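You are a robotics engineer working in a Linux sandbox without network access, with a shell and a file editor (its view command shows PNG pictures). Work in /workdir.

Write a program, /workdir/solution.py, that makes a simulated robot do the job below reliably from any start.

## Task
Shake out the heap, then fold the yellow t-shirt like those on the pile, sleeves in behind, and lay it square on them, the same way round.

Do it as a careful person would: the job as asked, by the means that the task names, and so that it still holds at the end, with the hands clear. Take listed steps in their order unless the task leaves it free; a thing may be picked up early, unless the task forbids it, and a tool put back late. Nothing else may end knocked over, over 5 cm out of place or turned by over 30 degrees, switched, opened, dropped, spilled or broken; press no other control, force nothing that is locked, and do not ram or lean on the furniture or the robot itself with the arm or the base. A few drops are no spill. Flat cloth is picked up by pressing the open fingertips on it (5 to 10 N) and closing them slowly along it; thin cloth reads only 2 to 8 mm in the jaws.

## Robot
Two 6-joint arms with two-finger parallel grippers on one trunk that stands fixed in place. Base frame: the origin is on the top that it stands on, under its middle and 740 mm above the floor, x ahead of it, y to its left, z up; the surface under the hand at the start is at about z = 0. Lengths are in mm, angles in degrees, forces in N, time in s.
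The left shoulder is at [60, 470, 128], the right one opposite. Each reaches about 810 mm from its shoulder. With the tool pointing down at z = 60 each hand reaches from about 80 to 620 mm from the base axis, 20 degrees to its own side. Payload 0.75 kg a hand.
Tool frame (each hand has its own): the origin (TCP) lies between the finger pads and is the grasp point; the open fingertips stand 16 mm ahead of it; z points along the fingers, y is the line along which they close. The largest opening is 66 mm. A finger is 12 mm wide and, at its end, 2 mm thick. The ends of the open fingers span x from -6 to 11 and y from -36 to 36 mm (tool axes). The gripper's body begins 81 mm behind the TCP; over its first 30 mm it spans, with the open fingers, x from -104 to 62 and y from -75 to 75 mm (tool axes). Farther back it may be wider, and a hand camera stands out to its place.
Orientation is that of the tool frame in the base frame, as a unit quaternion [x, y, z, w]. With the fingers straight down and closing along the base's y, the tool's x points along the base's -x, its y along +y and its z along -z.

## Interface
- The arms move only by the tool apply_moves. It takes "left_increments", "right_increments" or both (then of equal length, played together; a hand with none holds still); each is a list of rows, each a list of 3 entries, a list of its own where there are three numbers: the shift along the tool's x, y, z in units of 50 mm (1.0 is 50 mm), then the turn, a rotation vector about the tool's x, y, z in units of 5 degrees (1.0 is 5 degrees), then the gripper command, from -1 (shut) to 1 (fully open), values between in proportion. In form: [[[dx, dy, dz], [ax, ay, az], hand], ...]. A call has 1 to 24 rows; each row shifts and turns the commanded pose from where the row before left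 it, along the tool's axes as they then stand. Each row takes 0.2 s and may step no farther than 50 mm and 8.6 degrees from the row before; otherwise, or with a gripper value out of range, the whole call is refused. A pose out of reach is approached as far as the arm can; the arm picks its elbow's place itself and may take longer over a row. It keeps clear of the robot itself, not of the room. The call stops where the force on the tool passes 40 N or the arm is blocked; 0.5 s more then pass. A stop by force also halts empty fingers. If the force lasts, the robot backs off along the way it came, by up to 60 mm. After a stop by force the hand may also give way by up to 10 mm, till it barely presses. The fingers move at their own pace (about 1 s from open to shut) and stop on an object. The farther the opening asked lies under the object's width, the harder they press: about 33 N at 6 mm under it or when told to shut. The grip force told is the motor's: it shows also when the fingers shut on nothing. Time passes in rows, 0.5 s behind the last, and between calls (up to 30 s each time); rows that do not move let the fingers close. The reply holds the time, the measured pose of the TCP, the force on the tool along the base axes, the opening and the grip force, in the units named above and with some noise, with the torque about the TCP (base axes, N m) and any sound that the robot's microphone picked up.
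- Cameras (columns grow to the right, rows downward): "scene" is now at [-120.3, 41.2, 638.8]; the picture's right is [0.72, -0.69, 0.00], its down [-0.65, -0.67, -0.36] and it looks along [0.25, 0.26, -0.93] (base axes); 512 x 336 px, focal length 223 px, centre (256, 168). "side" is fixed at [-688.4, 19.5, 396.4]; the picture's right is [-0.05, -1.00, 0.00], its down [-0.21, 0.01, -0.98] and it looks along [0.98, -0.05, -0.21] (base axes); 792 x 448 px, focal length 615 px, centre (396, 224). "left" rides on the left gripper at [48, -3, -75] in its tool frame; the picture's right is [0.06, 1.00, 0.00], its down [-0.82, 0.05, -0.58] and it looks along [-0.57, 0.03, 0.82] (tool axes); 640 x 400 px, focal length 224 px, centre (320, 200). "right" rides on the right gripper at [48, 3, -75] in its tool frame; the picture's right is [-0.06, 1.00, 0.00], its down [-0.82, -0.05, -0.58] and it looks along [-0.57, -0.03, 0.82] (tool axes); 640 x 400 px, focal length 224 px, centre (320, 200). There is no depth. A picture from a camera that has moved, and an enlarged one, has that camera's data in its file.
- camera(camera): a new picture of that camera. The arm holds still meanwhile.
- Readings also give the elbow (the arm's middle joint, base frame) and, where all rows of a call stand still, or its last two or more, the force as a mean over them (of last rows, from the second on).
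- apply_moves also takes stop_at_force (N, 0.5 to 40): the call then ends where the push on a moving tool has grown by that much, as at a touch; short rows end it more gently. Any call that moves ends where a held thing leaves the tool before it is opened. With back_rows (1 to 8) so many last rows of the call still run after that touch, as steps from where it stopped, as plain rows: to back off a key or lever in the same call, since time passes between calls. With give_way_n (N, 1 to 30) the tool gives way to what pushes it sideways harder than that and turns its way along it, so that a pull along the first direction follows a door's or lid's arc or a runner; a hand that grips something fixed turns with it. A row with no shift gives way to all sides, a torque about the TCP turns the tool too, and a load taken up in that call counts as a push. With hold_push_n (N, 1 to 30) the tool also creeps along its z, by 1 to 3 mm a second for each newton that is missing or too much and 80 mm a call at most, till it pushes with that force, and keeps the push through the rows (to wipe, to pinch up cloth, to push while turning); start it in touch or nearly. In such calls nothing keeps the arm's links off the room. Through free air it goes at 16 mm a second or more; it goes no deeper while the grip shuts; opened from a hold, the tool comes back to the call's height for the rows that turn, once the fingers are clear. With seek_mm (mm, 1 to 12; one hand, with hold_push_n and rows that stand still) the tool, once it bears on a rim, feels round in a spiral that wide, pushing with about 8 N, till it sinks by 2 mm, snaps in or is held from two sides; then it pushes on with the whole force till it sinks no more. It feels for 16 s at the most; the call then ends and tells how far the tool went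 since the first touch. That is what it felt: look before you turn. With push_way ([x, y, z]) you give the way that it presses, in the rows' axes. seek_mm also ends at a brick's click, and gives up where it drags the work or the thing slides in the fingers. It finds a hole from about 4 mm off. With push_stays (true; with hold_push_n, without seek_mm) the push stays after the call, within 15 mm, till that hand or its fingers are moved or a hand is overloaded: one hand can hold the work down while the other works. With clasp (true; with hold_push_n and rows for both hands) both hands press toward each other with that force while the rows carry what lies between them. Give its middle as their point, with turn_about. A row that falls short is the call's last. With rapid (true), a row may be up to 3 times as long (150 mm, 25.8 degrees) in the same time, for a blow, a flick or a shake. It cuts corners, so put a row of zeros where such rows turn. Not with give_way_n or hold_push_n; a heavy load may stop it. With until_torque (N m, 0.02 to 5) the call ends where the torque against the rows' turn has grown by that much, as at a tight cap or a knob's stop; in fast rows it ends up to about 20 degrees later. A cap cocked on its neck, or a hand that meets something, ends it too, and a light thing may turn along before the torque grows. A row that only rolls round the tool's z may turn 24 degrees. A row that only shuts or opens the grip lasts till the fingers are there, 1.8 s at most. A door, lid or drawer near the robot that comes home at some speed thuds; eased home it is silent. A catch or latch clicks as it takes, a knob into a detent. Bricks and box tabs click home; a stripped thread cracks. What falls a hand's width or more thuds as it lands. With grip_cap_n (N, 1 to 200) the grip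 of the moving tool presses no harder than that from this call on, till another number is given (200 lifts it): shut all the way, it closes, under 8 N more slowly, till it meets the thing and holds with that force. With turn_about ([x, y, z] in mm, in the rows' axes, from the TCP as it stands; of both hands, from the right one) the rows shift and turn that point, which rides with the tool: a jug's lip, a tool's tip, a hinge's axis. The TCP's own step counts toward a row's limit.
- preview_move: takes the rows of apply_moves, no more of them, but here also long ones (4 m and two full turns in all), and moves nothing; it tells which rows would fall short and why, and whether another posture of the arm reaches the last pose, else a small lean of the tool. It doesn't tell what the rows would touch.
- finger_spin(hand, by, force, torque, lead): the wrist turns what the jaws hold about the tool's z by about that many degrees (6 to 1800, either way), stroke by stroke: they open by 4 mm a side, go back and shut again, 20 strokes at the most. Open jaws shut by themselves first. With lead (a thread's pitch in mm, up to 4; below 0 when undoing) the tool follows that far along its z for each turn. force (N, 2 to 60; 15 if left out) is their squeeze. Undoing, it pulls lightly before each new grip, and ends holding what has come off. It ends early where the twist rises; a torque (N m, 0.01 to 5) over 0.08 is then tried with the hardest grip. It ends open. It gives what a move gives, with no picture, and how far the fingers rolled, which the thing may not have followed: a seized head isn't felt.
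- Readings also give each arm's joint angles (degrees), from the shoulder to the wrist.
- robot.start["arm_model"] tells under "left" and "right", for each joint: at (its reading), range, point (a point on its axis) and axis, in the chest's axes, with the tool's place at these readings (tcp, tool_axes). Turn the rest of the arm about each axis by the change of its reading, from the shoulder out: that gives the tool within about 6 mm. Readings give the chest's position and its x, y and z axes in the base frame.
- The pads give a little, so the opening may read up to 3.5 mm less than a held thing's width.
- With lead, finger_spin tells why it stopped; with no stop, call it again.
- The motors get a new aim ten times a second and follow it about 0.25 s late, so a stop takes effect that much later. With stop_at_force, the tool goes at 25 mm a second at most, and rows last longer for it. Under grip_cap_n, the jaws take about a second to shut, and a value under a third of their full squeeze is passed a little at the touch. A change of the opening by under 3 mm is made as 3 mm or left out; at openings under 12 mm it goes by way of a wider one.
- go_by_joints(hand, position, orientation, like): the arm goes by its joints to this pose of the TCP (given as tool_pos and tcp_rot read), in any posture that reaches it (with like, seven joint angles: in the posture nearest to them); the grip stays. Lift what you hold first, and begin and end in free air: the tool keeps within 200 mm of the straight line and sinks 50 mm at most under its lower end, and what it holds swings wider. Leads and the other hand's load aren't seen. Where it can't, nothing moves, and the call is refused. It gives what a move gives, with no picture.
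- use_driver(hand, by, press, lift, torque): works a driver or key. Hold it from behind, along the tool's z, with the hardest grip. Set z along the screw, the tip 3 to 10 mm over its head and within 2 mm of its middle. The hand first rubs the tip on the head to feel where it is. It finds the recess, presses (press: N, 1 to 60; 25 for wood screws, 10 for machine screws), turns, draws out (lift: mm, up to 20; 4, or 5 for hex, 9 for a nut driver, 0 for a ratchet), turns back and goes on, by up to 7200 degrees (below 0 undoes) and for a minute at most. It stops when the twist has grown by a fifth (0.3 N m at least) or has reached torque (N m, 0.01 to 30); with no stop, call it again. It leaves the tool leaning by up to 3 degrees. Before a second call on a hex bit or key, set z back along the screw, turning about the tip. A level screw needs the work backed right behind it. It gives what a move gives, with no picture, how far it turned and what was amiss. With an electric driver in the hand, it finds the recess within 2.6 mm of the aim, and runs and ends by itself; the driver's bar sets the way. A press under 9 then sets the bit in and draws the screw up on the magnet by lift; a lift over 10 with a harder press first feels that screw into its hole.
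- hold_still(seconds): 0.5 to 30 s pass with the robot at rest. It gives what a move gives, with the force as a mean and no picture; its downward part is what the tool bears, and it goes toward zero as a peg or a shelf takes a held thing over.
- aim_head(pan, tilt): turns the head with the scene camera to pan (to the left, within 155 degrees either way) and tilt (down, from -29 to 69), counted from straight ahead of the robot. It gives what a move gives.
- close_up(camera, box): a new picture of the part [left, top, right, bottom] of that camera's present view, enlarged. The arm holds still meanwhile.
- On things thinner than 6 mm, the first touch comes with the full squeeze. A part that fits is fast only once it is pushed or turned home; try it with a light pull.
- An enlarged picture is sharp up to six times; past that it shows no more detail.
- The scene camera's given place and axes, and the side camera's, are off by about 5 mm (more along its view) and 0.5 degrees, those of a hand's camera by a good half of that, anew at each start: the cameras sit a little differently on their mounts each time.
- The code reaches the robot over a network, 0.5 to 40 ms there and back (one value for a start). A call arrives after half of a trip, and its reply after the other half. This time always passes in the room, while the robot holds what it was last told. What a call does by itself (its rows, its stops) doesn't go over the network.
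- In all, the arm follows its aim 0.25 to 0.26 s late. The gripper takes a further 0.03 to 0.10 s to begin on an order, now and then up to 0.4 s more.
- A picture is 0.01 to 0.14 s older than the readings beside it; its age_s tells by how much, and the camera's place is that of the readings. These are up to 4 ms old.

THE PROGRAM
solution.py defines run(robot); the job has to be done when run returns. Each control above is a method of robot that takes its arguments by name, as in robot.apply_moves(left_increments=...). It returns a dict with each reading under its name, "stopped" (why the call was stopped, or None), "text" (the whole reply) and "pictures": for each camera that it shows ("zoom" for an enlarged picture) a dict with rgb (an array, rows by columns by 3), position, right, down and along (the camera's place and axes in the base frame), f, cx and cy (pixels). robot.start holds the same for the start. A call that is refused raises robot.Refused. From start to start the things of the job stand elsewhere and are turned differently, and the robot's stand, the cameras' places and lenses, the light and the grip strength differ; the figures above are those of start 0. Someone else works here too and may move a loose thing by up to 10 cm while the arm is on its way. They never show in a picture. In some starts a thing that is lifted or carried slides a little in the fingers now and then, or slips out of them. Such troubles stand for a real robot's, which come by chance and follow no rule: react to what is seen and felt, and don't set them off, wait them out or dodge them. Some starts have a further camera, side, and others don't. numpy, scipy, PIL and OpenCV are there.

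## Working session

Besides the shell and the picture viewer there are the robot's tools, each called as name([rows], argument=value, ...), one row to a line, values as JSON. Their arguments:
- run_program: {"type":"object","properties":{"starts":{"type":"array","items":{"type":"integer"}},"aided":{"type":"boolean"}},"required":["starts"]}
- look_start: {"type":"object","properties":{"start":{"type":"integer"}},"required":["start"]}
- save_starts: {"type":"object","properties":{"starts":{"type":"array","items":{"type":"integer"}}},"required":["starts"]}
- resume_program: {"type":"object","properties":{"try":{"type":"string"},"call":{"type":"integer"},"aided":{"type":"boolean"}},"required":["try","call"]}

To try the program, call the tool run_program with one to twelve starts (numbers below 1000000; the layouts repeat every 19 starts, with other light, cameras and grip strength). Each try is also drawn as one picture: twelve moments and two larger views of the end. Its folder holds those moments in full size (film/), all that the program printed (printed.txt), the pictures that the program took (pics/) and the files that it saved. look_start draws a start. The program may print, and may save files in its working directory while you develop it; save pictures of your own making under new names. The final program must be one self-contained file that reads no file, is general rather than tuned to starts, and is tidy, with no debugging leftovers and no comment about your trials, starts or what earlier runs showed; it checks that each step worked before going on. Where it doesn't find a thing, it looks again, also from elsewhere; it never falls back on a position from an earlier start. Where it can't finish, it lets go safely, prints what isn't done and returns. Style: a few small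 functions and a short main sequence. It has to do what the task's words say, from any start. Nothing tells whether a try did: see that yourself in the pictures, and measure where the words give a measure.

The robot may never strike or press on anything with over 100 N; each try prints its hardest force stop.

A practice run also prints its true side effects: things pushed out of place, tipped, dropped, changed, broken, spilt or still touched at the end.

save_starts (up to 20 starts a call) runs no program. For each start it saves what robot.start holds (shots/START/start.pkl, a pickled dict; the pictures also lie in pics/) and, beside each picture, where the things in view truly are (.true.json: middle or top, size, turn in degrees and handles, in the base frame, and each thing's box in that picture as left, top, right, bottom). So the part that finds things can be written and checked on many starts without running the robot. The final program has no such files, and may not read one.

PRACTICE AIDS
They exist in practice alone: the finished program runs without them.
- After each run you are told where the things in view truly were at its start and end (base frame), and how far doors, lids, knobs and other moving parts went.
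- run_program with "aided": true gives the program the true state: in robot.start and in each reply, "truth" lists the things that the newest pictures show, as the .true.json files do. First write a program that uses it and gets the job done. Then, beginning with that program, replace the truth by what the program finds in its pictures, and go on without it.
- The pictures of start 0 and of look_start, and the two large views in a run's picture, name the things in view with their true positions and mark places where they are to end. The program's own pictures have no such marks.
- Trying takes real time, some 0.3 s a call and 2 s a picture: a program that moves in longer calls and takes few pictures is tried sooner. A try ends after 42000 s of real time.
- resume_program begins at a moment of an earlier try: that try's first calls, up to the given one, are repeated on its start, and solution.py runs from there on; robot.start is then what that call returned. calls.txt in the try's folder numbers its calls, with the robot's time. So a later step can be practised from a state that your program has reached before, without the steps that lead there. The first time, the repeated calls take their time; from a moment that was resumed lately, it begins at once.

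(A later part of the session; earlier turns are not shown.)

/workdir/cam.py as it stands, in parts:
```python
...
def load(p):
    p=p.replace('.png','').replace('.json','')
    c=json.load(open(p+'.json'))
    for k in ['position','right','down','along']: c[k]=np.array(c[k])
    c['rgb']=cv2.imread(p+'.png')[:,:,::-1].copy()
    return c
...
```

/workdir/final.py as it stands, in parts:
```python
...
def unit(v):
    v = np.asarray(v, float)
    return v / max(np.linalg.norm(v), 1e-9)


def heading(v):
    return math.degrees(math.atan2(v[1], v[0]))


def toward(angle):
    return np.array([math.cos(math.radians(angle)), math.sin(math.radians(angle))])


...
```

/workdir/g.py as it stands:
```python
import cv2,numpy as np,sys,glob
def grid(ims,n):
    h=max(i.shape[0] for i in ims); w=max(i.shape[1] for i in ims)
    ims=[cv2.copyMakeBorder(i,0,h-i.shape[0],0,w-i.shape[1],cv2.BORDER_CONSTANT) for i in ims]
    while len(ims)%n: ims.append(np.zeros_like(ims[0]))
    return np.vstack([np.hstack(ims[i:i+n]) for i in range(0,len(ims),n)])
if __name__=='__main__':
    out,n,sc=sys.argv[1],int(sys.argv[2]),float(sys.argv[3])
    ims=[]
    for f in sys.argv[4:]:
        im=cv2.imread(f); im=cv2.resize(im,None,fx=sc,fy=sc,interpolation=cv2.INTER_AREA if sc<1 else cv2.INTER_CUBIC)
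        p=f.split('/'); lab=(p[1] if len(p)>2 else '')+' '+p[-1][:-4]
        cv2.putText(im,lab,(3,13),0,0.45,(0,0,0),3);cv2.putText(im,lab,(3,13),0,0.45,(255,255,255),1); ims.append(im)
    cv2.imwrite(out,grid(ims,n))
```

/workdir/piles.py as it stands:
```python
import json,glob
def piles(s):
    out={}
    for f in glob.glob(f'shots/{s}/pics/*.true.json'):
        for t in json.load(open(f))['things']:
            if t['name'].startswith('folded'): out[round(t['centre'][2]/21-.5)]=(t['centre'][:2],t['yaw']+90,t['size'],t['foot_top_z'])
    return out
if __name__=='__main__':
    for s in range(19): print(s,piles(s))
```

```bash
cd /workdir && cat e1.py && echo ------- && cat e.py | tail -30 && echo ------ && cat r.sh flow.sh && ls -t | head -30
```

```text
DBG['limit']=999
def main(robot):
    arms,eyes=Arms(robot),Eyes(robot); eyes.offset=np.array(OFFSET); DBG['side']=True
    strip = Outline(survey(arms, eyes))
    fold = (strip.near + strip.far) / 2 - 7
    right, left = strip.edges(fold)
    pinch(arms, {"left": Spot(strip.place(fold + 2, left - INSET), -strip.across),
                 "right": Spot(strip.place(fold - 2, right + INSET), strip.across)}, OPEN, least_lean=30, level=4.0)
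    span, tilt = arms.span() + 6, (arms.tip("left") - arms.tip("right"))[2] / 2
    def line(middle, angle, z):
        tips = pair(middle, angle + 90, z, span)
        return {"left": tips["left"] + tilt * UP, "right": tips["right"] - tilt * UP}
    here=lambda shift,z: line(strip.place(fold + shift, (right + left) / 2), strip.angle, z)
    pile, angle = eyes.pile_for_arms(); way = toward(angle)
    clear = {"left": turned(tool_axes(angle - 90), at(toward(130), 0), 35), "right": tool_axes(angle + 90, 5)}
    def note():
        arms.run(); DBG['j']=j=DBG.get('j',0)+1; L,R=arms.tip('left'),arms.tip('right'); c=(L+R)/2; v=unit((L-R)[:2]); F=np.array([[v[1],-v[0]],v]); t=truth(robot.camera(camera='scene'))
        rel=lambda q:np.append(F@(np.array(q[:2])-c[:2]),q[2]); print('##',j,'z',_f(np.array([L[2],R[2]])),'n',_f(rel(t['neck'])),'h',*[_f(rel(q)) for q in t['own_corners']])
        zside(robot,f'k{j:02d}',c[0]-60,c[0]+60,c[1]-160,c[1]+160,260)
    variant(**{k:v for k,v in locals().items() if k in('arms','line','here','pile','angle','way','clear','note','strip')})
    release(arms, HANDS, -0.1).by(HANDS, np.array([60.0, 0.0, 100.0]))
    print('FAULT',fault_on_pile(arms,eyes))
OFFSET=(-9.1,0.5,0); INSET=44
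-------
DBG['limit']=999
def main(robot):
    arms,eyes=Arms(robot),Eyes(robot); eyes.offset=np.array(OFFSET); DBG['side']=True
    strip = Outline(survey(arms, eyes))
    fold = (strip.near + strip.far) / 2 - 7
    right, left = strip.edges(fold)
    pinch(arms, {"left": Spot(strip.place(fold + 2, left - INSET), -strip.across),
                 "right": Spot(strip.place(fold - 2, right + INSET), strip.across)}, OPEN, least_lean=30, level=4.0)
    span, tilt = arms.span() + 6, (arms.tip("left") - arms.tip("right"))[2] / 2
    def line(middle, angle, z):
        tips = pair(middle, angle + 90, z, span)
        return {"left": tips["left"] + tilt * UP, "right": tips["right"] - tilt * UP}
    here=lambda shift,z: line(strip.place(fold + shift, (right + left) / 2), strip.angle, z)
    pile, angle = eyes.pile_for_arms(); way = toward(angle)
    clear = {"left": turned(tool_axes(angle - 90), at(toward(130), 0), 35), "right": tool_axes(angle + 90, 5)}
    def note():
        arms.run(); DBG['j']=j=DBG.get('j',0)+1; L,R=arms.tip('left'),arms.tip('right'); c=(L+R)/2; v=unit((L-R)[:2]); F=np.array([[v[1],-v[0]],v]); t=truth(robot.camera(camera='scene'))
        rel=lambda q:np.append(F@(np.array(q[:2])-c[:2]),q[2]); print('##',j,'z',_f(np.array([L[2],R[2]])),'n',_f(rel(t['neck'])),'h',*[_f(rel(q)) for q in t['own_corners']])
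        zside(robot,f'k{j:02d}',c[0]-60,c[0]+60,c[1]-160,c[1]+160,260)
    variant(**{k:v for k,v in locals().items() if k in('arms','line','here','pile','angle','way','clear','note','strip')})
    release(arms, HANDS, -0.1).by(HANDS, np.array([60.0, 0.0, 100.0]))
    print('FAULT',fault_on_pile(arms,eyes))
OFFSET=(-9.1,0.5,0); INSET=44
def variant(arms,line,here,pile,angle,way,clear,note,strip):
    arms.to(here(0,170),step=35); note()
    arms.to(here(0,250),step=25); note()
    arms.to(line(pile + 170 * way + 220 * toward(90 + min(angle, 0)), (strip.angle + angle) / 2, 250), step=30)
    arms.to(line(pile + 170 * way, angle, 250), step=30); note()
    arms.carry([line(pile + s * way, angle, z) for s, z in ((125,232),(45,212))], clear); note()
    arms.carry([line(pile + s * way, angle, z) for s, z in OVER_PILE[2:]], clear)
------
d=$(ls -d runs/0*_start* | tail -1); r=$(basename $d | cut -c1-3); date; grep -E '^##|FAULT|Error|!!' $d/log.txt; python3 ev.py $r | cut -c5-; cp v/a.png v/e$r.png
python3 - <<P
import cv2,glob,numpy as np
I=[cv2.imread(f) for f in sorted(glob.glob('$d/k*.png'))+['v/e$r.png']]
cv2.imwrite('v/a.png',np.hstack([cv2.resize(i,(i.shape[1]*270//i.shape[0],270),interpolation=cv2.INTER_AREA) for i in I]))
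P
for d in $(ls -d runs/$1_start* | sort -t t -k3 -n); do echo "== ${d#*start}: $(grep -E '^>|[0-9] > |This attempt|Not done|lies folded|= collar_seam|!! short' $d/log.txt | grep -vE 'lay_face_up|next_hold|put_down|calibrate|> fault' | sed 's/^w[0-9].*\(This\|>\)/\1/; s/^> //; s/ t= /@/; s/\.[0-9]$//; s/This attempt failed:/!!/; s/take_by_ends/ends/; s/lay_out/LAY/; s/turn_over/swap/; s/fold_sides_under/U/; s/fold_onto_pile/X/' | cut -c1-70 | tr '\n' ' ')"; done
v
r.sh
runs
solution.py
final.py
e.py
e1.py
sl.py
fl.py
hem.py
tn.py
flow.sh
tr.py
pm.py
ev.py
chk.py
lays.py
v.sh
e0.py
holds.py
mock2.py
pax.py
src
old
inkv.py
ed.py
desync.py
fitcheck.py
sh.py
```

```bash
cd /workdir && for d in runs/034_start* runs/035_start* runs/036_start*; do grep -A9 '> fold_onto_pile' $d/log.txt | grep -E 'fold_onto_pile t=.*real' | sed -n 2,4p | sed "s/^ *fold_onto_pile/${d#runs/}/; s/real=[0-9]* //" | cut -c1-175; done | head -80
```

```text
034_start104 t=122.9 | l (389,158,12) e(2,-1,7) ln=31 F(1,1,12) w=66.0 g=0 | r (385,46,2) e(-1,-1,-2) ln=31 F(3,1,5) w=65.9 g=0
034_start104 t=124.8 | l (390,157,12) e(3,-3,8) ln=31 F(0,1,12) w=5.7 g=24 | r (385,47,-0.29) e(0,-1,0) ln=31 F(3,1,5) w=6.3 g=12
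034_start104 t=130.3 | l (363,-26,167) e(-1,2,-9) ln=34 F(-8,12,-3) w=5.6 g=25 | r (362,-145,149) e(1,1,-16) ln=29 F(7,6,0) w=6.2 g=11
034_start105 t=101.6 | l (395,178,6) e(2,0,2) ln=20 F(1,0,7) w=66.0 g=0 | r (390,31,12) e(0,-1,7) ln=29 F(2,0,10) w=66.0 g=0
034_start105 t=103.5 | l (395,176,5) e(2,-1,4) ln=20 F(0,0,11) w=6.2 g=22 | r (387,35,11) e(-1,2,7) ln=30 F(-4,-4,9) w=5.8 g=20
034_start105 t=109.0 | l (362,-25,158) e(0,4,-9) ln=27 F(-7,12,-3) w=6.2 g=22 | r (366,-170,160) e(0,6,-13) ln=23 F(9,7,1) w=5.2 g=32
034_start106 t=104.4 | l (398,160,7) e(1,-2,2) ln=30 F(2,1,9) w=66.0 g=0 | r (392,53,3) e(-2,0,-1) ln=33 F(2,0,7) w=66.0 g=0
034_start106 t=106.3 | l (398,158,6) e(1,-4,4) ln=31 F(2,-1,12) w=6.2 g=22 | r (394,54,2) e(-1,0,0) ln=33 F(2,1,8) w=6.8 g=10
034_start106 t=111.9 | l (212,-17,163) e(-1,2,-8) ln=29 F(-4,9,-3) w=6.0 g=21 | r (236,-124,156) e(0,2,-11) ln=30 F(4,6,0) w=6.4 g=9
034_start107 t=103.1 | l (391,155,5) e(0,-1,1) ln=30 F(0,0,8) w=66.0 g=0 | r (388,51,11) e(1,0,6) ln=35 F(4,2,11) w=65.3 g=0
034_start107 t=104.8 | l (390,153,3) e(0,-2,1) ln=30 F(-2,0,8) w=7.0 g=8 | r (388,50,7) e(1,0,3) ln=34 F(-2,-4,8) w=4.3 g=18
034_start107 t=110.2 | l (252,-48,158) e(1,3,-9) ln=29 F(-4,10,-3) w=6.0 g=20 | r (275,-156,160) e(-2,2,-11) ln=30 F(6,6,1) w=3.6 g=31
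034_start108 t=150.2 | l (393,153,10) e(1,-1,5) ln=30 F(0,1,11) w=65.3 g=0 | r (388,54,12) e(0,1,8) ln=36 F(0,0,9) w=65.8 g=0
034_start108 t=152.1 | l (394,153,7) e(2,-1,3) ln=30 F(2,0,11) w=6.2 g=8 | r (387,55,12) e(0,3,9) ln=37 F(-5,-5,12) w=5.9 g=18
034_start108 t=157.6 | l (254,-61,158) e(0,3,-9) ln=31 F(-5,11,-3) w=4.6 g=31 | r (252,-165,162) e(0,3,-9) ln=32 F(6,8,1) w=5.1 g=31
034_start110 t=197.7 | l (400,155,8) e(4,-1,4) ln=30 F(0,0,9) w=65.7 g=0 | r (395,50,12) e(-1,0,8) ln=34 F(1,-1,11) w=65.4 g=0
034_start110 t=199.6 | l (403,155,8) e(7,-1,5) ln=31 F(2,0,11) w=9.1 g=32 | r (394,53,13) e(-2,2,9) ln=34 F(-6,-7,10) w=6.8 g=18
034_start110 t=205.2 | l (377,-39,159) e(0,4,-9) ln=36 F(-6,10,-2) w=8.7 g=32 | r (376,-150,156) e(0,2,-16) ln=31 F(8,6,0) w=6.5 g=16
034_start111 t=149.0 | l (394,159,7) e(1,0,3) ln=30 F(0,2,9) w=65.7 g=0 | r (391,51,8) e(0,0,4) ln=33 F(0,-1,8) w=65.7 g=0
034_start111 t=150.8 | l (396,158,7) e(4,-2,4) ln=30 F(-1,3,11) w=9.7 g=16 | r (394,53,8) e(3,1,6) ln=34 F(3,3,9) w=6.7 g=10
034_start111 t=156.3 | l (322,-62,159) e(0,4,-10) ln=35 F(-6,8,-2) w=8.3 g=20 | r (314,-175,159) e(0,2,-12) ln=30 F(8,6,0) w=6.3 g=9
035_start112 t=254.8 | l (392,155,4) e(2,0,0) ln=30 F(0,0,5) w=66.0 g=0 | r (394,56,27) e(3,2,22) ln=38 F(3,0,22) w=66.0 g=0
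035_start112 t=255.5 | l (392,155,3) e(2,0,2) ln=30 F(-2,1,9) w=65.8 g=0 | r (394,56,27) e(3,2,22) ln=38 F(1,-2,21) w=66.0 g=0
035_start112 t=257.5 | l (394,154,2) e(4,0,2) ln=30 F(1,0,10) w=5.5 g=22 | r (388,59,25) e(-2,5,16) ln=37 F(-1,0,13) w=5.9 g=16
035_start116 t=125.1 | l (392,164,10) e(2,0,6) ln=30 F(0,1,12) w=65.5 g=0 | r (392,55,4) e(1,0,0) ln=33 F(2,0,8) w=66.0 g=0
035_start116 t=127.2 | l (393,163,10) e(3,-1,6) ln=30 F(0,1,13) w=7.1 g=16 | r (392,56,4) e(2,0,2) ln=33 F(0,0,7) w=4.1 g=10
035_start116 t=132.6 | l (450,28,167) e(-2,0,-7) ln=29 F(-12,10,-5) w=4.8 g=29 | r (441,-84,158) e(-2,0,-11) ln=29 F(-9,-5,-3) w=3.9 g=10
035_start117 t=124.8 | l (387,157,9) e(2,-1,4) ln=30 F(1,1,11) w=65.5 g=0 | r (383,48,8) e(0,0,4) ln=33 F(2,0,9) w=65.9 g=0
035_start117 t=126.8 | l (390,157,9) e(5,-1,5) ln=31 F(3,0,12) w=6.8 g=13 | r (385,48,9) e(2,0,6) ln=33 F(0,0,8) w=7.2 g=10
035_start117 t=132.3 | l (302,-52,162) e(-1,3,-8) ln=33 F(-6,10,-2) w=6.5 g=12 | r (289,-165,160) e(-1,4,-10) ln=29 F(6,6,0) w=6.8 g=8
035_start118 t=126.1 | l (388,157,11) e(1,-1,7) ln=30 F(-1,3,14) w=66.1 g=0 | r (380,35,7) e(-1,0,2) ln=30 F(2,2,6) w=65.5 g=0
035_start118 t=128.1 | l (390,156,10) e(2,-2,5) ln=30 F(-3,0,10) w=7.2 g=8 | r (382,36,5) e(0,0,4) ln=30 F(1,-1,9) w=7.2 g=12
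035_start118 t=133.6 | l (372,-39,163) e(0,6,-10) ln=34 F(-7,10,-2) w=7.0 g=7 | r (354,-165,154) e(2,4,-14) ln=29 F(8,6,0) w=7.0 g=11
035_start119 t=181.4 | l (391,172,14) e(5,-4,9) ln=31 F(-1,5,24) w=66.0 g=1 | r (386,67,14) e(1,0,9) ln=34 F(3,2,13) w=65.8 g=0
035_start119 t=183.2 | l (389,170,14) e(3,-5,5) ln=31 F(2,0,12) w=8.2 g=13 | r (383,69,13) e(-1,2,7) ln=34 F(-3,0,9) w=6.2 g=15
035_start119 t=188.8 | l (345,-43,161) e(-3,3,-9) ln=35 F(-6,9,-3) w=6.8 g=9 | r (361,-153,158) e(1,1,-12) ln=31 F(8,8,1) w=5.2 g=30
035_start120 t=142.2 | l (389,153,9) e(0,0,5) ln=30 F(-1,4,12) w=65.9 g=0 | r (385,43,11) e(2,0,6) ln=32 F(2,1,9) w=65.5 g=0
035_start120 t=144.0 | l (389,151,9) e(0,-3,5) ln=31 F(0,0,9) w=8.2 g=6 | r (387,44,10) e(5,1,7) ln=32 F(5,5,10) w=7.8 g=8
035_start120 t=149.8 | l (322,-41,161) e(-3,3,-9) ln=33 F(-6,10,-2) w=6.8 g=8 | r (313,-154,157) e(1,3,-14) ln=29 F(6,8,0) w=6.3 g=10
035_start121 t=225.3 | l (380,159,10) e(3,-3,5) ln=31 F(0,2,13) w=65.9 g=0 | r (370,43,13) e(1,0,8) ln=31 F(3,0,15) w=65.9 g=0
035_start121 t=227.1 | l (379,158,9) e(3,-4,4) ln=31 F(0,-2,10) w=6.8 g=12 | r (366,45,11) e(-2,3,5) ln=31 F(-3,0,8) w=5.0 g=15
035_start121 t=232.6 | l (375,-25,162) e(0,1,-7) ln=29 F(-9,11,-4) w=6.1 g=15 | r (348,-142,160) e(-2,1,-11) ln=29 F(7,7,0) w=5.0 g=14
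035_start122 t=168.9 | l (397,160,8) e(2,0,4) ln=30 F(1,1,10) w=66.0 g=0 | r (386,37,11) e(1,1,6) ln=30 F(0,0,11) w=65.3 g=0
035_start122 t=170.6 | l (396,157,8) e(2,-3,5) ln=31 F(0,0,10) w=6.9 g=11 | r (387,38,11) e(1,2,7) ln=31 F(4,1,10) w=9.7 g=16
035_start122 t=176.2 | l (339,-49,160) e(3,2,-8) ln=33 F(-6,10,-3) w=6.0 g=13 | r (355,-173,157) e(0,2,-14) ln=29 F(7,6,0) w=7.8 g=23
035_start128 t=124.0 | l (393,163,6) e(3,0,2) ln=30 F(0,2,8) w=65.9 g=0 | r (387,55,7) e(0,-1,2) ln=34 F(2,1,7) w=65.6 g=0
035_start128 t=125.7 | l (391,159,6) e(1,-2,3) ln=30 F(-2,1,11) w=9.5 g=8 | r (390,55,6) e(3,0,5) ln=35 F(-5,-7,7) w=6.2 g=8
035_start128 t=131.3 | l (378,-34,162) e(0,1,-8) ln=35 F(-6,8,-1) w=6.5 g=17 | r (377,-144,154) e(0,1,-16) ln=31 F(8,7,0) w=3.8 g=22
036_start101 t=122.3 | l (387,149,9) e(2,-3,5) ln=30 F(2,1,13) w=65.8 g=1 | r (380,47,12) e(0,1,7) ln=35 F(1,0,10) w=65.5 g=0
036_start101 t=124.7 | l (387,149,9) e(1,-3,4) ln=30 F(-2,1,9) w=7.3 g=9 | r (385,46,10) e(4,0,6) ln=35 F(1,0,9) w=4.2 g=26
036_start101 t=130.2 | l (326,-38,158) e(0,4,-12) ln=33 F(-6,9,-3) w=7.0 g=9 | r (314,-151,161) e(0,0,-10) ln=31 F(6,6,0) w=3.8 g=26
036_start102 t=192.9 | l (392,152,10) e(3,0,5) ln=30 F(1,3,13) w=66.0 g=0 | r (385,51,14) e(1,-1,10) ln=36 F(1,-1,12) w=65.8 g=0
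036_start102 t=194.8 | l (390,150,8) e(1,-1,3) ln=30 F(-5,3,8) w=5.8 g=11 | r (381,55,14) e(-1,3,9) ln=37 F(-2,0,10) w=6.5 g=12
036_start102 t=200.5 | l (398,-53,160) e(0,1,-9) ln=29 F(-12,15,-5) w=4.5 g=25 | r (375,-152,162) e(0,1,-12) ln=35 F(8,6,0) w=6.0 g=11
036_start107 t=210.8 | l (392,153,6) e(1,0,1) ln=30 F(1,1,5) w=65.8 g=0 | r (387,44,10) e(0,0,5) ln=33 F(2,0,10) w=65.8 g=0
036_start107 t=212.7 | l (391,151,3) e(0,-2,2) ln=30 F(-1,1,7) w=6.2 g=20 | r (387,45,7) e(1,1,4) ln=34 F(2,0,8) w=5.5 g=14
036_start107 t=218.1 | l (256,-47,160) e(5,3,-7) ln=29 F(-4,9,-4) w=6.0 g=19 | r (278,-154,161) e(0,4,-10) ln=29 F(6,7,0) w=4.3 g=31
036_start112 t=123.0 | l (394,152,3) e(1,0,0) ln=30 F(1,0,4) w=66.0 g=0 | r (391,61,27) e(2,4,23) ln=40 F(0,-3,20) w=66.0 g=0
036_start112 t=123.8 | l (395,151,3) e(2,0,2) ln=30 F(0,1,10) w=65.8 g=0 | r (391,61,27) e(2,4,23) ln=40 F(1,-4,20) w=66.0 g=0
036_start112 t=125.7 | l (396,151,2) e(3,0,2) ln=30 F(0,1,10) w=6.4 g=18 | r (387,63,26) e(-1,6,17) ln=40 F(-2,0,12) w=6.6 g=16
036_start113 t=123.5 | l (404,153,8) e(0,0,4) ln=30 F(1,1,10) w=66.0 g=0 | r (404,54,20) e(2,2,16) ln=37 F(0,-2,15) w=65.8 g=0
036_start113 t=125.2 | l (404,151,8) e(0,-2,5) ln=30 F(-4,1,10) w=6.5 g=15 | r (406,54,21) e(4,2,14) ln=37 F(0,1,13) w=7.0 g=15
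036_start113 t=130.7 | l (450,-6,157) e(-1,4,-8) ln=33 F(-10,10,-3) w=5.7 g=25 | r (446,-115,154) e(3,0,-23) ln=33 F(13,8,0) w=6.2 g=15
036_start121 t=121.5 | l (382,154,9) e(0,0,5) ln=30 F(0,3,12) w=65.9 g=0 | r (380,46,14) e(1,0,9) ln=33 F(1,-1,15) w=65.9 g=0
036_start121 t=123.3 | l (381,151,8) e(0,-2,4) ln=30 F(-1,1,11) w=13.7 g=3 | r (374,50,13) e(-4,4,6) ln=34 F(-6,-3,8) w=5.0 g=12
036_start121 t=128.9 | l (391,-60,158) e(2,0,-12) ln=29 F(-11,15,-5) w=6.8 g=8 | r (366,-164,159) e(0,1,-15) ln=32 F(7,6,0) w=4.3 g=22
036_start125 t=218.2 | l (397,162,8) e(2,0,3) ln=30 F(3,-1,5) w=66.1 g=0 | r (390,45,3) e(-1,-1,-1) ln=30 F(2,1,4) w=66.1 g=0
036_start125 t=219.0 | l (397,162,7) e(2,0,3) ln=30 F(1,1,5) w=66.1 g=0 | r (391,45,1.44) e(-1,0,1) ln=30 F(-3,-5,7) w=65.8 g=0
036_start125 t=220.7 | l (397,159,6) e(2,-3,5) ln=30 F(0,0,9) w=5.9 g=18 | r (393,46,1.22) e(0,0,3) ln=31 F(1,-1,7) w=6.7 g=19
036_start128 t=104.8 | l (394,161,7) e(0,0,2) ln=30 F(0,0,7) w=65.9 g=0 | r (390,58,7) e(1,0,3) ln=34 F(2,0,8) w=65.6 g=0
036_start128 t=106.8 | l (395,160,6) e(2,-2,4) ln=30 F(-2,0,8) w=7.0 g=20 | r (391,59,5) e(2,0,3) ln=35 F(0,-1,9) w=7.0 g=12
036_start128 t=112.3 | l (377,-35,161) e(0,2,-9) ln=35 F(-7,8,-1) w=7.0 g=20 | r (377,-142,154) e(0,2,-16) ln=31 F(8,8,0) w=6.5 g=12
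```

```bash
cd /workdir && for s in 112 113 128; do echo == $s; grep -E 't=.*real' runs/036_start$s/log.txt | python3 -c "
import sys,re
for l in sys.stdin:
    m=re.search(r'(\w+) t=([\d.]+).*\| r \(([-\d.]+),([-\d.]+),([-\d.]+)\) e\S+ ln=(\d+) F\(([-\d]+),([-\d]+),([-\d]+)\) w=(\S+)',l)
    if m and int(m[9])>=6 and float(m[5])<40: print(m[1],m[2],'R',m[3],m[4],m[5],'ln',m[6],'Fz',m[9],'w',m[10])
"; done
```

```text
== 112
calibrate 8.4 R 452 19 16 ln 25 Fz 21 w 0.0
calibrate 9.2 R 453 19 16 ln 25 Fz 21 w 0.0
take_by_ends 48.2 R 158 30 9 ln 1 Fz 19 w 45.5
take_by_ends 49.9 R 155 30 7 ln 0 Fz 9 w 2.9
lay_face_up 64.8 R 296 20 7 ln 0 Fz 18 w 38.5
lay_face_up 66.5 R 293 22 6 ln 0 Fz 7 w 2.6
lay_face_up 81.8 R 293 -37 7 ln 0 Fz 15 w 38.9
lay_face_up 82.5 R 293 -37 7 ln 0 Fz 15 w 38.9
lay_face_up 84.3 R 290 -35 5 ln 0 Fz 10 w 2.2
fold_sides_under 104.7 R 110 22 9 ln 0 Fz 18 w 38.7
fold_sides_under 106.5 R 109 23 8 ln 0 Fz 8 w 4.2
fold_onto_pile 123.0 R 391 61 27 ln 40 Fz 20 w 66.0
fold_onto_pile 123.8 R 391 61 27 ln 40 Fz 20 w 66.0
fold_onto_pile 125.7 R 387 63 26 ln 40 Fz 12 w 6.6
take_by_ends 196.8 R 214 -17 8 ln 0 Fz 19 w 45.8
take_by_ends 198.6 R 212 -16 7 ln 0 Fz 8 w 2.2
lay_face_up 229.8 R 306 -25 7 ln 0 Fz 17 w 38.5
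lay_face_up 230.5 R 306 -25 7 ln 0 Fz 18 w 38.5
lay_face_up 232.2 R 303 -23 6 ln 0 Fz 7 w 2.2
lay_out 244.3 R 105 -41 10 ln 5 Fz 9 w 2.2
== 113
calibrate 8.4 R 450 18 13 ln 25 Fz 16 w 0.0
take_by_ends 48.6 R 147 90 10 ln 1 Fz 19 w 45.5
take_by_ends 50.3 R 144 91 10 ln 1 Fz 10 w 2.1
lay_face_up 65.3 R 343 59 8 ln 10 Fz 16 w 38.7
lay_face_up 67.0 R 338 62 7 ln 11 Fz 8 w 4.2
lay_face_up 82.4 R 303 -20 8 ln 0 Fz 18 w 39.3
lay_face_up 83.1 R 303 -20 8 ln 0 Fz 17 w 39.3
lay_face_up 84.9 R 300 -18 7 ln 0 Fz 8 w 2.3
lay_out 96.3 R 107 -39 10 ln 8 Fz 6 w 2.3
fold_sides_under 105.2 R 115 20 9 ln 0 Fz 20 w 38.2
fold_sides_under 107.0 R 114 21 9 ln 0 Fz 8 w 3.6
fold_sides_under 114.5 R 179 16 11 ln 0 Fz 6 w 3.1
fold_onto_pile 123.5 R 404 54 20 ln 37 Fz 15 w 65.8
fold_onto_pile 125.2 R 406 54 21 ln 37 Fz 13 w 7.0
== 128
calibrate 7.8 R 450 16 1.03 ln 24 Fz 13 w 0.0
take_by_ends 46.6 R 212 61 3 ln 0 Fz 13 w 46.4
take_by_ends 48.4 R 217 60 3 ln 1 Fz 6 w 2.7
lay_face_up 63.0 R 279 -16 2 ln 1 Fz 14 w 39.7
lay_face_up 63.8 R 279 -16 2 ln 1 Fz 13 w 39.7
lay_face_up 66.0 R 283 -17 2 ln 0 Fz 12 w 1.9
fold_sides_under 86.7 R 92 28 3 ln 10 Fz 15 w 37.5
fold_sides_under 88.4 R 91 28 3 ln 10 Fz 10 w 3.0
fold_onto_pile 104.8 R 390 58 7 ln 34 Fz 8 w 65.6
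fold_onto_pile 106.8 R 391 59 5 ln 35 Fz 9 w 7.0
```

```bash
cd /workdir && ls runs/037_start112 && grep -E '^##' runs/037_start112/log.txt && python3 g.py v/a.png 4 0.6 runs/037_start112/k0*.png
```

```text
calls.txt
data.pkl
end_side.png
end_top.png
film
film.png
k01.png
k02.png
k03.png
k04.png
log.txt
p01_.png
p02_fault_on_pile.png
pics
printed.txt
solution.py
## 1 z (135,161) n (145,7,2) h (-129,-3,4) (-111,-73,2) (45,71,37) (31,-65,2)
## 2 z (216,239) n (51,6,9) h (-25,20,2) (-13,-101,27) (24,-20,38) (-16,-26,59)
## 3 z (227,247) n (23,-12,18) h (13,45,2) (-39,-114,44) (9,-30,45) (-20,-32,72)
## 4 z (203,226) n (76,-19,16) h (90,74,13) (-26,-130,40) (52,-68,45) (48,-29,57)
```

View /workdir/v/a.png

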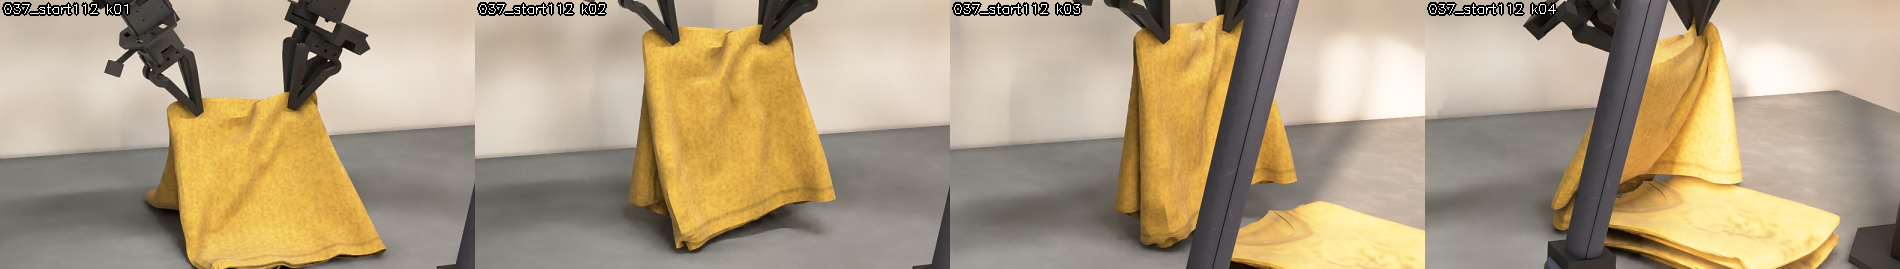

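```bash
cd /workdir; cat ev.py; cat tn.py; sed -n 1,14p runs/036_start112/log.txt | cut -c1-200
```

```text
"""rectified end views against the true pile; python3 ev.py RUN"""
import sys,glob,pickle,os,json
from final import *
from g import grid
from piles import piles
np.set_printoptions(precision=0,suppress=True,linewidth=200)
ims=[]
for d in [d for r in sys.argv[1].split(',') for d in sorted(glob.glob(f'runs/{r}_start*'),key=lambda d:int(d.split('start')[-1]))]:
    s=int(d.split('start')[-1]); D=pickle.load(open(d+'/data.pkl','rb'))
    for o in [o for o in D if ('overhang' in o['name'] or 'fault' in o['name']) or 'neat' in o['name']]:
        c,a=o['pile']; F=np.array([toward(a),toward(a+90)]); cam=o['cam']+o['offset']
        pl=cv2.imread(f"{d}/{o['name']}.png")
        S,T=np.meshgrid(np.arange(170,-170,-1.),np.arange(160,-160,-1.),indexing='ij'); P=c+np.stack([S,T],-1)@F
        P=cam[:2]+(P-cam[:2])*(cam[2]-4)/(cam[2]-52); uv=((GRID[0,0]-P)/2)[...,::-1].astype(np.float32)
        im=cv2.remap(pl,uv,None,cv2.INTER_CUBIC); px=lambda q:(int(160-q[1]),int(170-q[0]))
        cv2.rectangle(im,px((122,107)),px((-122,-107)),(255,0,0),1); txt=''
        if o['truth']:
            t=[t for t in o['truth'] if t['name']=='yellow t-shirt'][0]; p=[t for t in o['truth'] if t['name'].startswith('folded') and t['centre'][2]>20]
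            c0,a0=piles(s%19).get(1,([56,-199],15))[:2]; F0=np.array([toward(a0),toward(a0+90)]); rel=lambda q:F0@(np.array(q[:2])-c0)
            C=np.array([rel(q) for q in t['corners']]); C=C[np.argsort(np.arctan2(C[:,1],C[:,0]))]
            print(d[5:8],s,'seen',rel(c),'moved',p and (rel(p[0]['centre']),p[0]['yaw']+90-a0),'NR,FR,FL,NL',*C,'neck',rel(t['neck']),t['neck'][2],'hem',*[rel(q) for q in t['own_corners'][:2]],'top',t['top_z'],'ctr',rel(t['centre']))
            for q in C: cv2.circle(im,px(q),3,(0,0,255),1)
        cv2.putText(im,f'{d[5:8]}/{s} {o["name"][:3]}',(3,14),0,.55,(160,0,160),2); ims.append(im)
cv2.imwrite('v/a.png',grid(ims,min(len(ims),6 if len(ims)>8 else 4)))
"""neck across the pile through the crossing (s:dz/neck t rel. hands): python3 tn.py RUN"""
import sys,glob,pickle,os
from final import *
from piles import piles
for r in sys.argv[1].split(','):
  for d in sorted(glob.glob(f'runs/{r}_start*'),key=lambda d:int(d.split('start')[-1])):
    s=int(d.split('start')[-1]); rows=[]; c0,a0=piles(s%19).get(1,([56,-199],15))[:2]; F=np.array([toward(a0),toward(a0+90)]); rel=lambda q:np.append(F@(np.array(q[:2])-c0),q[2]); tilt=0
    for o in pickle.load(open(d+'/data.pkl','rb')):
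        t=[t for t in o['truth'] or [] if t['name']=='yellow t-shirt']
        if o['name'][0]=='x' and t:
            L,R=rel(o['tips']['left']),rel(o['tips']['right']); M=(L+R)/2
            if np.linalg.norm(L-R)<250 and L[2]<30: tilt=L[2]-R[2]
            if np.linalg.norm(L-R)>250 or L[2]<30 or abs(M[1])>60: continue
            n=rel(t[0]['neck'])
            rows.append(f"{M[0]:.0f}:{L[2]-R[2]:.0f}/{n[1]-M[1]:.0f}")
        if 'fault' in o['name'] and rows:
            print(r,s,'side' if glob.glob(d+'/x*side.png') else '',f'tilt {tilt:.0f} |',' '.join(rows)); rows=[]
> calibrate t= 0
      calibrate t=2.8 real=9 | l (350,441,220) e(0,1,5) ln=1 F(0,0,3) w=66.0 g=0 | r (332,-401,183) e(1,-1,-2) ln=1 F(9,0,3) w=66.0 g=0
   LOOK p01_calibrate [[[56 116 3] [141 133 20] [145 11 1.00] [75 189 1.00]] [221 64 3] 0.17 132]
      calibrate t=8.4 real=25 | l (449,203,-0.54) e(0,2,-1) ln=25 F(1,0,3) w=0.0 g=24 | r (452,19,16) e(2,-1,14) ln=25 F(0,-2,21) w=0.0 g=21
      calibrate t=9.2 real=27 | l (450,202,-2) e(0,2,1) ln=25 F(-1,3,10) w=0.0 g=24 | r (453,19,16) e(2,-1,14) ln=25 F(1,-2,21) w=0.0 g=21
  = fingertip_in (463,206,0.00)
  = fingertip_in (457,14,0.00)
> lay_face_up t= 9.2
> pick_up t= 9.2
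      pick_up t=12.7 real=35 | l (351,438,203) e(0,-1,-11) ln=2 F(1,0,-5) w=0.0 g=24 | r (332,-397,178) e(1,3,-7) ln=1 F(9,3,2) w=0.0 g=21
   LOOK p02_pick_up [[[56 116 3] [141 133 20] [145 11 1.00] [75 189 1.00]] [221 64 3] 0.17 132]
  = as_pile [(185,-251) 29]
      pick_up t=16.7 real=60 | l (110,106,66) e(1,0,1) ln=0 F(0,-1,3) w=65.6 g=0 | r (330,-398,178) e(0,1,-7) ln=2 F(7,1,0) w=0.0 g=21
      pick_up t=18.2 real=114 | l (109,107,62) e(1,1,-1) ln=0 F(0,-2,2) w=6.6 g=10 | r (330,-399,178) e(0,1,-7) ln=2 F(6,2,1) w=0.0 g=21
```

```bash
cd /workdir && cat > sk.py <<'E'
"""skew of the cross fold against per-hand calibration error: python3 sk.py RUNS"""
import sys,glob,pickle,re
from final import *
from piles import piles
for r in sys.argv[1].split(','):
  for d in sorted(glob.glob(f'runs/{r}_start*'),key=lambda d:int(d.split('start')[-1])):
    s=int(d.split('start')[-1]); log=open(d+'/log.txt').read()
    cal=log.split('> lay_face_up')[0]
    tips=re.findall(r'\| [lr] \(([-\d.]+),([-\d.]+),([-\d.]+)\)',cal)[-2:]; seen=re.findall(r'fingertip_in \(([-\d.]+),([-\d.]+)',cal)
    if len(seen)<2: print(r,s,'no cal'); continue
    tips=np.array(tips,float); e=np.array(seen,float)-tips[:,:2]
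    c0,a0=piles(s%19).get(1,([56,-199],15))[:2]; F=np.array([toward(a0),toward(a0+90)]); rel=lambda q:F@(np.array(q[:2])-c0)
    row=None
    for o in pickle.load(open(d+'/data.pkl','rb')):
        t=[t for t in o['truth'] or [] if t['name']=='yellow t-shirt']
        if not t: continue
        t=t[0]
        if o['name'][0]=='x':
            L,R=o['tips']['left'],o['tips']['right']
            if np.linalg.norm(L-R)<250 and L[2]<30:
                h=np.array(t['own_corners'])[:2,:2]; ax=unit(np.array(t['neck'][:2])-h.mean(0)); cr=np.array([-ax[1],ax[0]])
                row=f"dx {e[0,0]-e[1,0]:4.0f} dy {e[0,1]-e[1,1]:4.0f} dzcal {tips[0,2]-tips[1,2]:4.0f} dz {L[2]-R[2]:4.0f} span {np.linalg.norm((L-R)[:2]):4.0f} ds {(L-R)[:2]@ax:4.0f} true {(L-R)[:2]@ax+e[0,0]-e[1,0]:4.0f} axis {heading(ax):3.0f} hemskew {(h[0]-h[1])@ax:4.0f}"
        if 'fault' in o['name'] and row:
            C=np.array([rel(q) for q in t['corners']]); C=C[np.argsort(np.arctan2(C[:,1],C[:,0]))]
            print(r,s,row,f"| neck {rel(t['neck'])[1]:4.0f} h0 {rel(t['own_corners'][0])[1]:4.0f} h1 {rel(t['own_corners'][1])[1]:4.0f} t",C[:,1].round().astype(int)); row=None
E
python3 sk.py 031,032,033,034,035,036
```

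```text
031 40 no cal
032 40 no cal
033 38 dx   -2 dy    8 dzcal   -6 dz   -6 span  146 ds    1 true   -1 axis   1 hemskew   14 | neck   -3 h0   63 h1  -40 t [-102 -100  129   84]
033 39 dx   -7 dy    7 dzcal   12 dz   10 span  156 ds   11 true    4 axis   1 hemskew    9 | neck    5 h0   56 h1  -56 t [-106 -128  125   97]
033 41 dx   -2 dy    2 dzcal    1 dz   -0 span  144 ds   -4 true   -6 axis  -1 hemskew   11 | neck  -24 h0   74 h1  -44 t [ -99 -115  123   93]
033 42 dx   -1 dy    3 dzcal    4 dz    3 span  152 ds   -3 true   -4 axis  -3 hemskew    1 | neck  -17 h0   53 h1  -67 t [-104 -132   85   93]
033 45 dx    4 dy    0 dzcal   -3 dz   -6 span  138 ds    8 true   12 axis   1 hemskew   -5 | neck    0 h0   34 h1  -83 t [ -91 -128  101   89]
033 50 dx    4 dy    9 dzcal   -4 dz   -2 span  146 ds   -0 true    4 axis  -0 hemskew   12 | neck    4 h0   76 h1  -63 t [-101  -88  127   97]
033 52 dx    2 dy    2 dzcal    1 dz   -0 span  145 ds   13 true   15 axis   2 hemskew   -8 | neck    2 h0   45 h1  -89 t [ -97 -108  104  100]
033 53 dx    1 dy    6 dzcal   -3 dz   -5 span  139 ds    1 true    2 axis   0 hemskew   19 | neck   -4 h0   66 h1  -30 t [-96 -98  98  97]
033 56 dx    3 dy    6 dzcal   -9 dz  -12 span  129 ds    1 true    4 axis  -2 hemskew    1 | neck   15 h0   34 h1   -6 t [-106  -96  107   76]
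033 59 dx   -4 dy    3 dzcal    4 dz    3 span  138 ds    9 true    5 axis   2 hemskew    6 | neck   -7 h0   42 h1  -63 t [ -94 -107  114   96]
034 104 dx   -5 dy    4 dzcal   12 dz   12 span  110 ds    5 true   -0 axis   0 hemskew  -13 | neck   -8 h0   84 h1  -68 t [ -88 -107  101   97]
034 105 dx    2 dy    5 dzcal   -5 dz   -6 span  141 ds   12 true   14 axis   2 hemskew    5 | neck   37 h0   69 h1  -64 t [ -98 -114  124   87]
034 106 dx    2 dy    1 dzcal    5 dz    5 span  104 ds    7 true    9 axis   1 hemskew   -2 | neck   12 h0   84 h1  -97 t [ -93 -115  106  101]
034 107 dx    7 dy   10 dzcal   -4 dz   -3 span  104 ds    1 true    8 axis  -0 hemskew    7 | neck   34 h0   80 h1  -51 t [-93 -85 133  93]
034 108 dx    5 dy    5 dzcal   -3 dz   -4 span   98 ds    9 true   14 axis   2 hemskew   -8 | neck   -0 h0   50 h1  -59 t [-77 -93 108 104]
034 110 dx    1 dy    7 dzcal   -4 dz   -5 span  103 ds   15 true   16 axis   3 hemskew   12 | neck   20 h0   49 h1  -66 t [ -99 -109  114   98]
034 111 dx    6 dy    6 dzcal   -3 dz   -1 span  105 ds    8 true   14 axis   3 hemskew   20 | neck   15 h0   12 h1  -23 t [-109 -111  115   76]
035 116 dx   -3 dy    3 dzcal    4 dz    6 span  107 ds    3 true    0 axis   1 hemskew   21 | neck   -3 h0   48 h1    7 t [-101 -116  120   96]
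035 117 dx    0 dy    2 dzcal    1 dz    0 span  109 ds    5 true    5 axis   0 hemskew   -6 | neck   -7 h0   86 h1  -84 t [ -90 -106  111   91]
035 118 dx    2 dy    2 dzcal    4 dz    5 span  120 ds    7 true    9 axis  -0 hemskew   -6 | neck   -8 h0   72 h1  -84 t [-104 -137  117   93]
035 119 dx   -5 dy    1 dzcal    2 dz    1 span  102 ds   11 true    6 axis   2 hemskew  -13 | neck   10 h0   33 h1  -85 t [-104 -117  102   92]
035 120 dx    3 dy    6 dzcal   -1 dz   -1 span  107 ds    1 true    4 axis  -0 hemskew   15 | neck   -9 h0   58 h1  -79 t [-109 -116   80   80]
035 121 dx    7 dy    1 dzcal   -4 dz   -2 span  113 ds    9 true   16 axis  -2 hemskew  -22 | neck   25 h0   50 h1  -99 t [ -97 -126  112   88]
035 122 dx    5 dy    3 dzcal   -3 dz   -2 span  119 ds    9 true   14 axis   0 hemskew    8 | neck   45 h0   70 h1  -92 t [ -98 -116   99  103]
035 128 dx    2 dy    3 dzcal    1 dz    0 span  104 ds   -1 true    1 axis  -1 hemskew    7 | neck   -1 h0   54 h1  -93 t [ -99 -132  111   94]
036 101 dx    0 dy    5 dzcal   -1 dz   -1 span  103 ds    2 true    2 axis  -0 hemskew   -5 | neck    4 h0   52 h1  -61 t [ -92 -122  106   84]
036 102 dx    5 dy   -7 dzcal   -3 dz   -6 span   95 ds    5 true   10 axis  -2 hemskew  -14 | neck   14 h0   18 h1  -70 t [ -72 -130   96   92]
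036 107 dx    6 dy    8 dzcal   -4 dz   -4 span  106 ds    2 true    8 axis  -1 hemskew   11 | neck   19 h0   67 h1  -61 t [ -99 -113  129   96]
036 112 dx    9 dy    9 dzcal  -18 dz  -25 span   89 ds    7 true   16 axis  -1 hemskew   -3 | neck    5 h0   84 h1  -96 t [ -95 -137  122  102]
036 113 dx    3 dy    1 dzcal   -9 dz  -12 span   97 ds    4 true    7 axis   3 hemskew    4 | neck   18 h0   50 h1  -62 t [ -95 -121   89   85]
036 121 dx    7 dy    1 dzcal   -4 dz   -4 span  101 ds    7 true   14 axis  -0 hemskew  -20 | neck   13 h0   62 h1  -67 t [ -94 -125   90   82]
036 128 dx    1 dy    2 dzcal    1 dz    1 span  101 ds    3 true    4 axis  -1 hemskew    4 | neck    8 h0   42 h1  -81 t [ -87 -109  100   96]
```

```bash
cd /workdir && python3 ev.py 034,035,036 >/dev/null; python3 -c "
import cv2; print(cv2.imread('v/a.png').shape)"
```

```text
(1360, 1920, 3)
```

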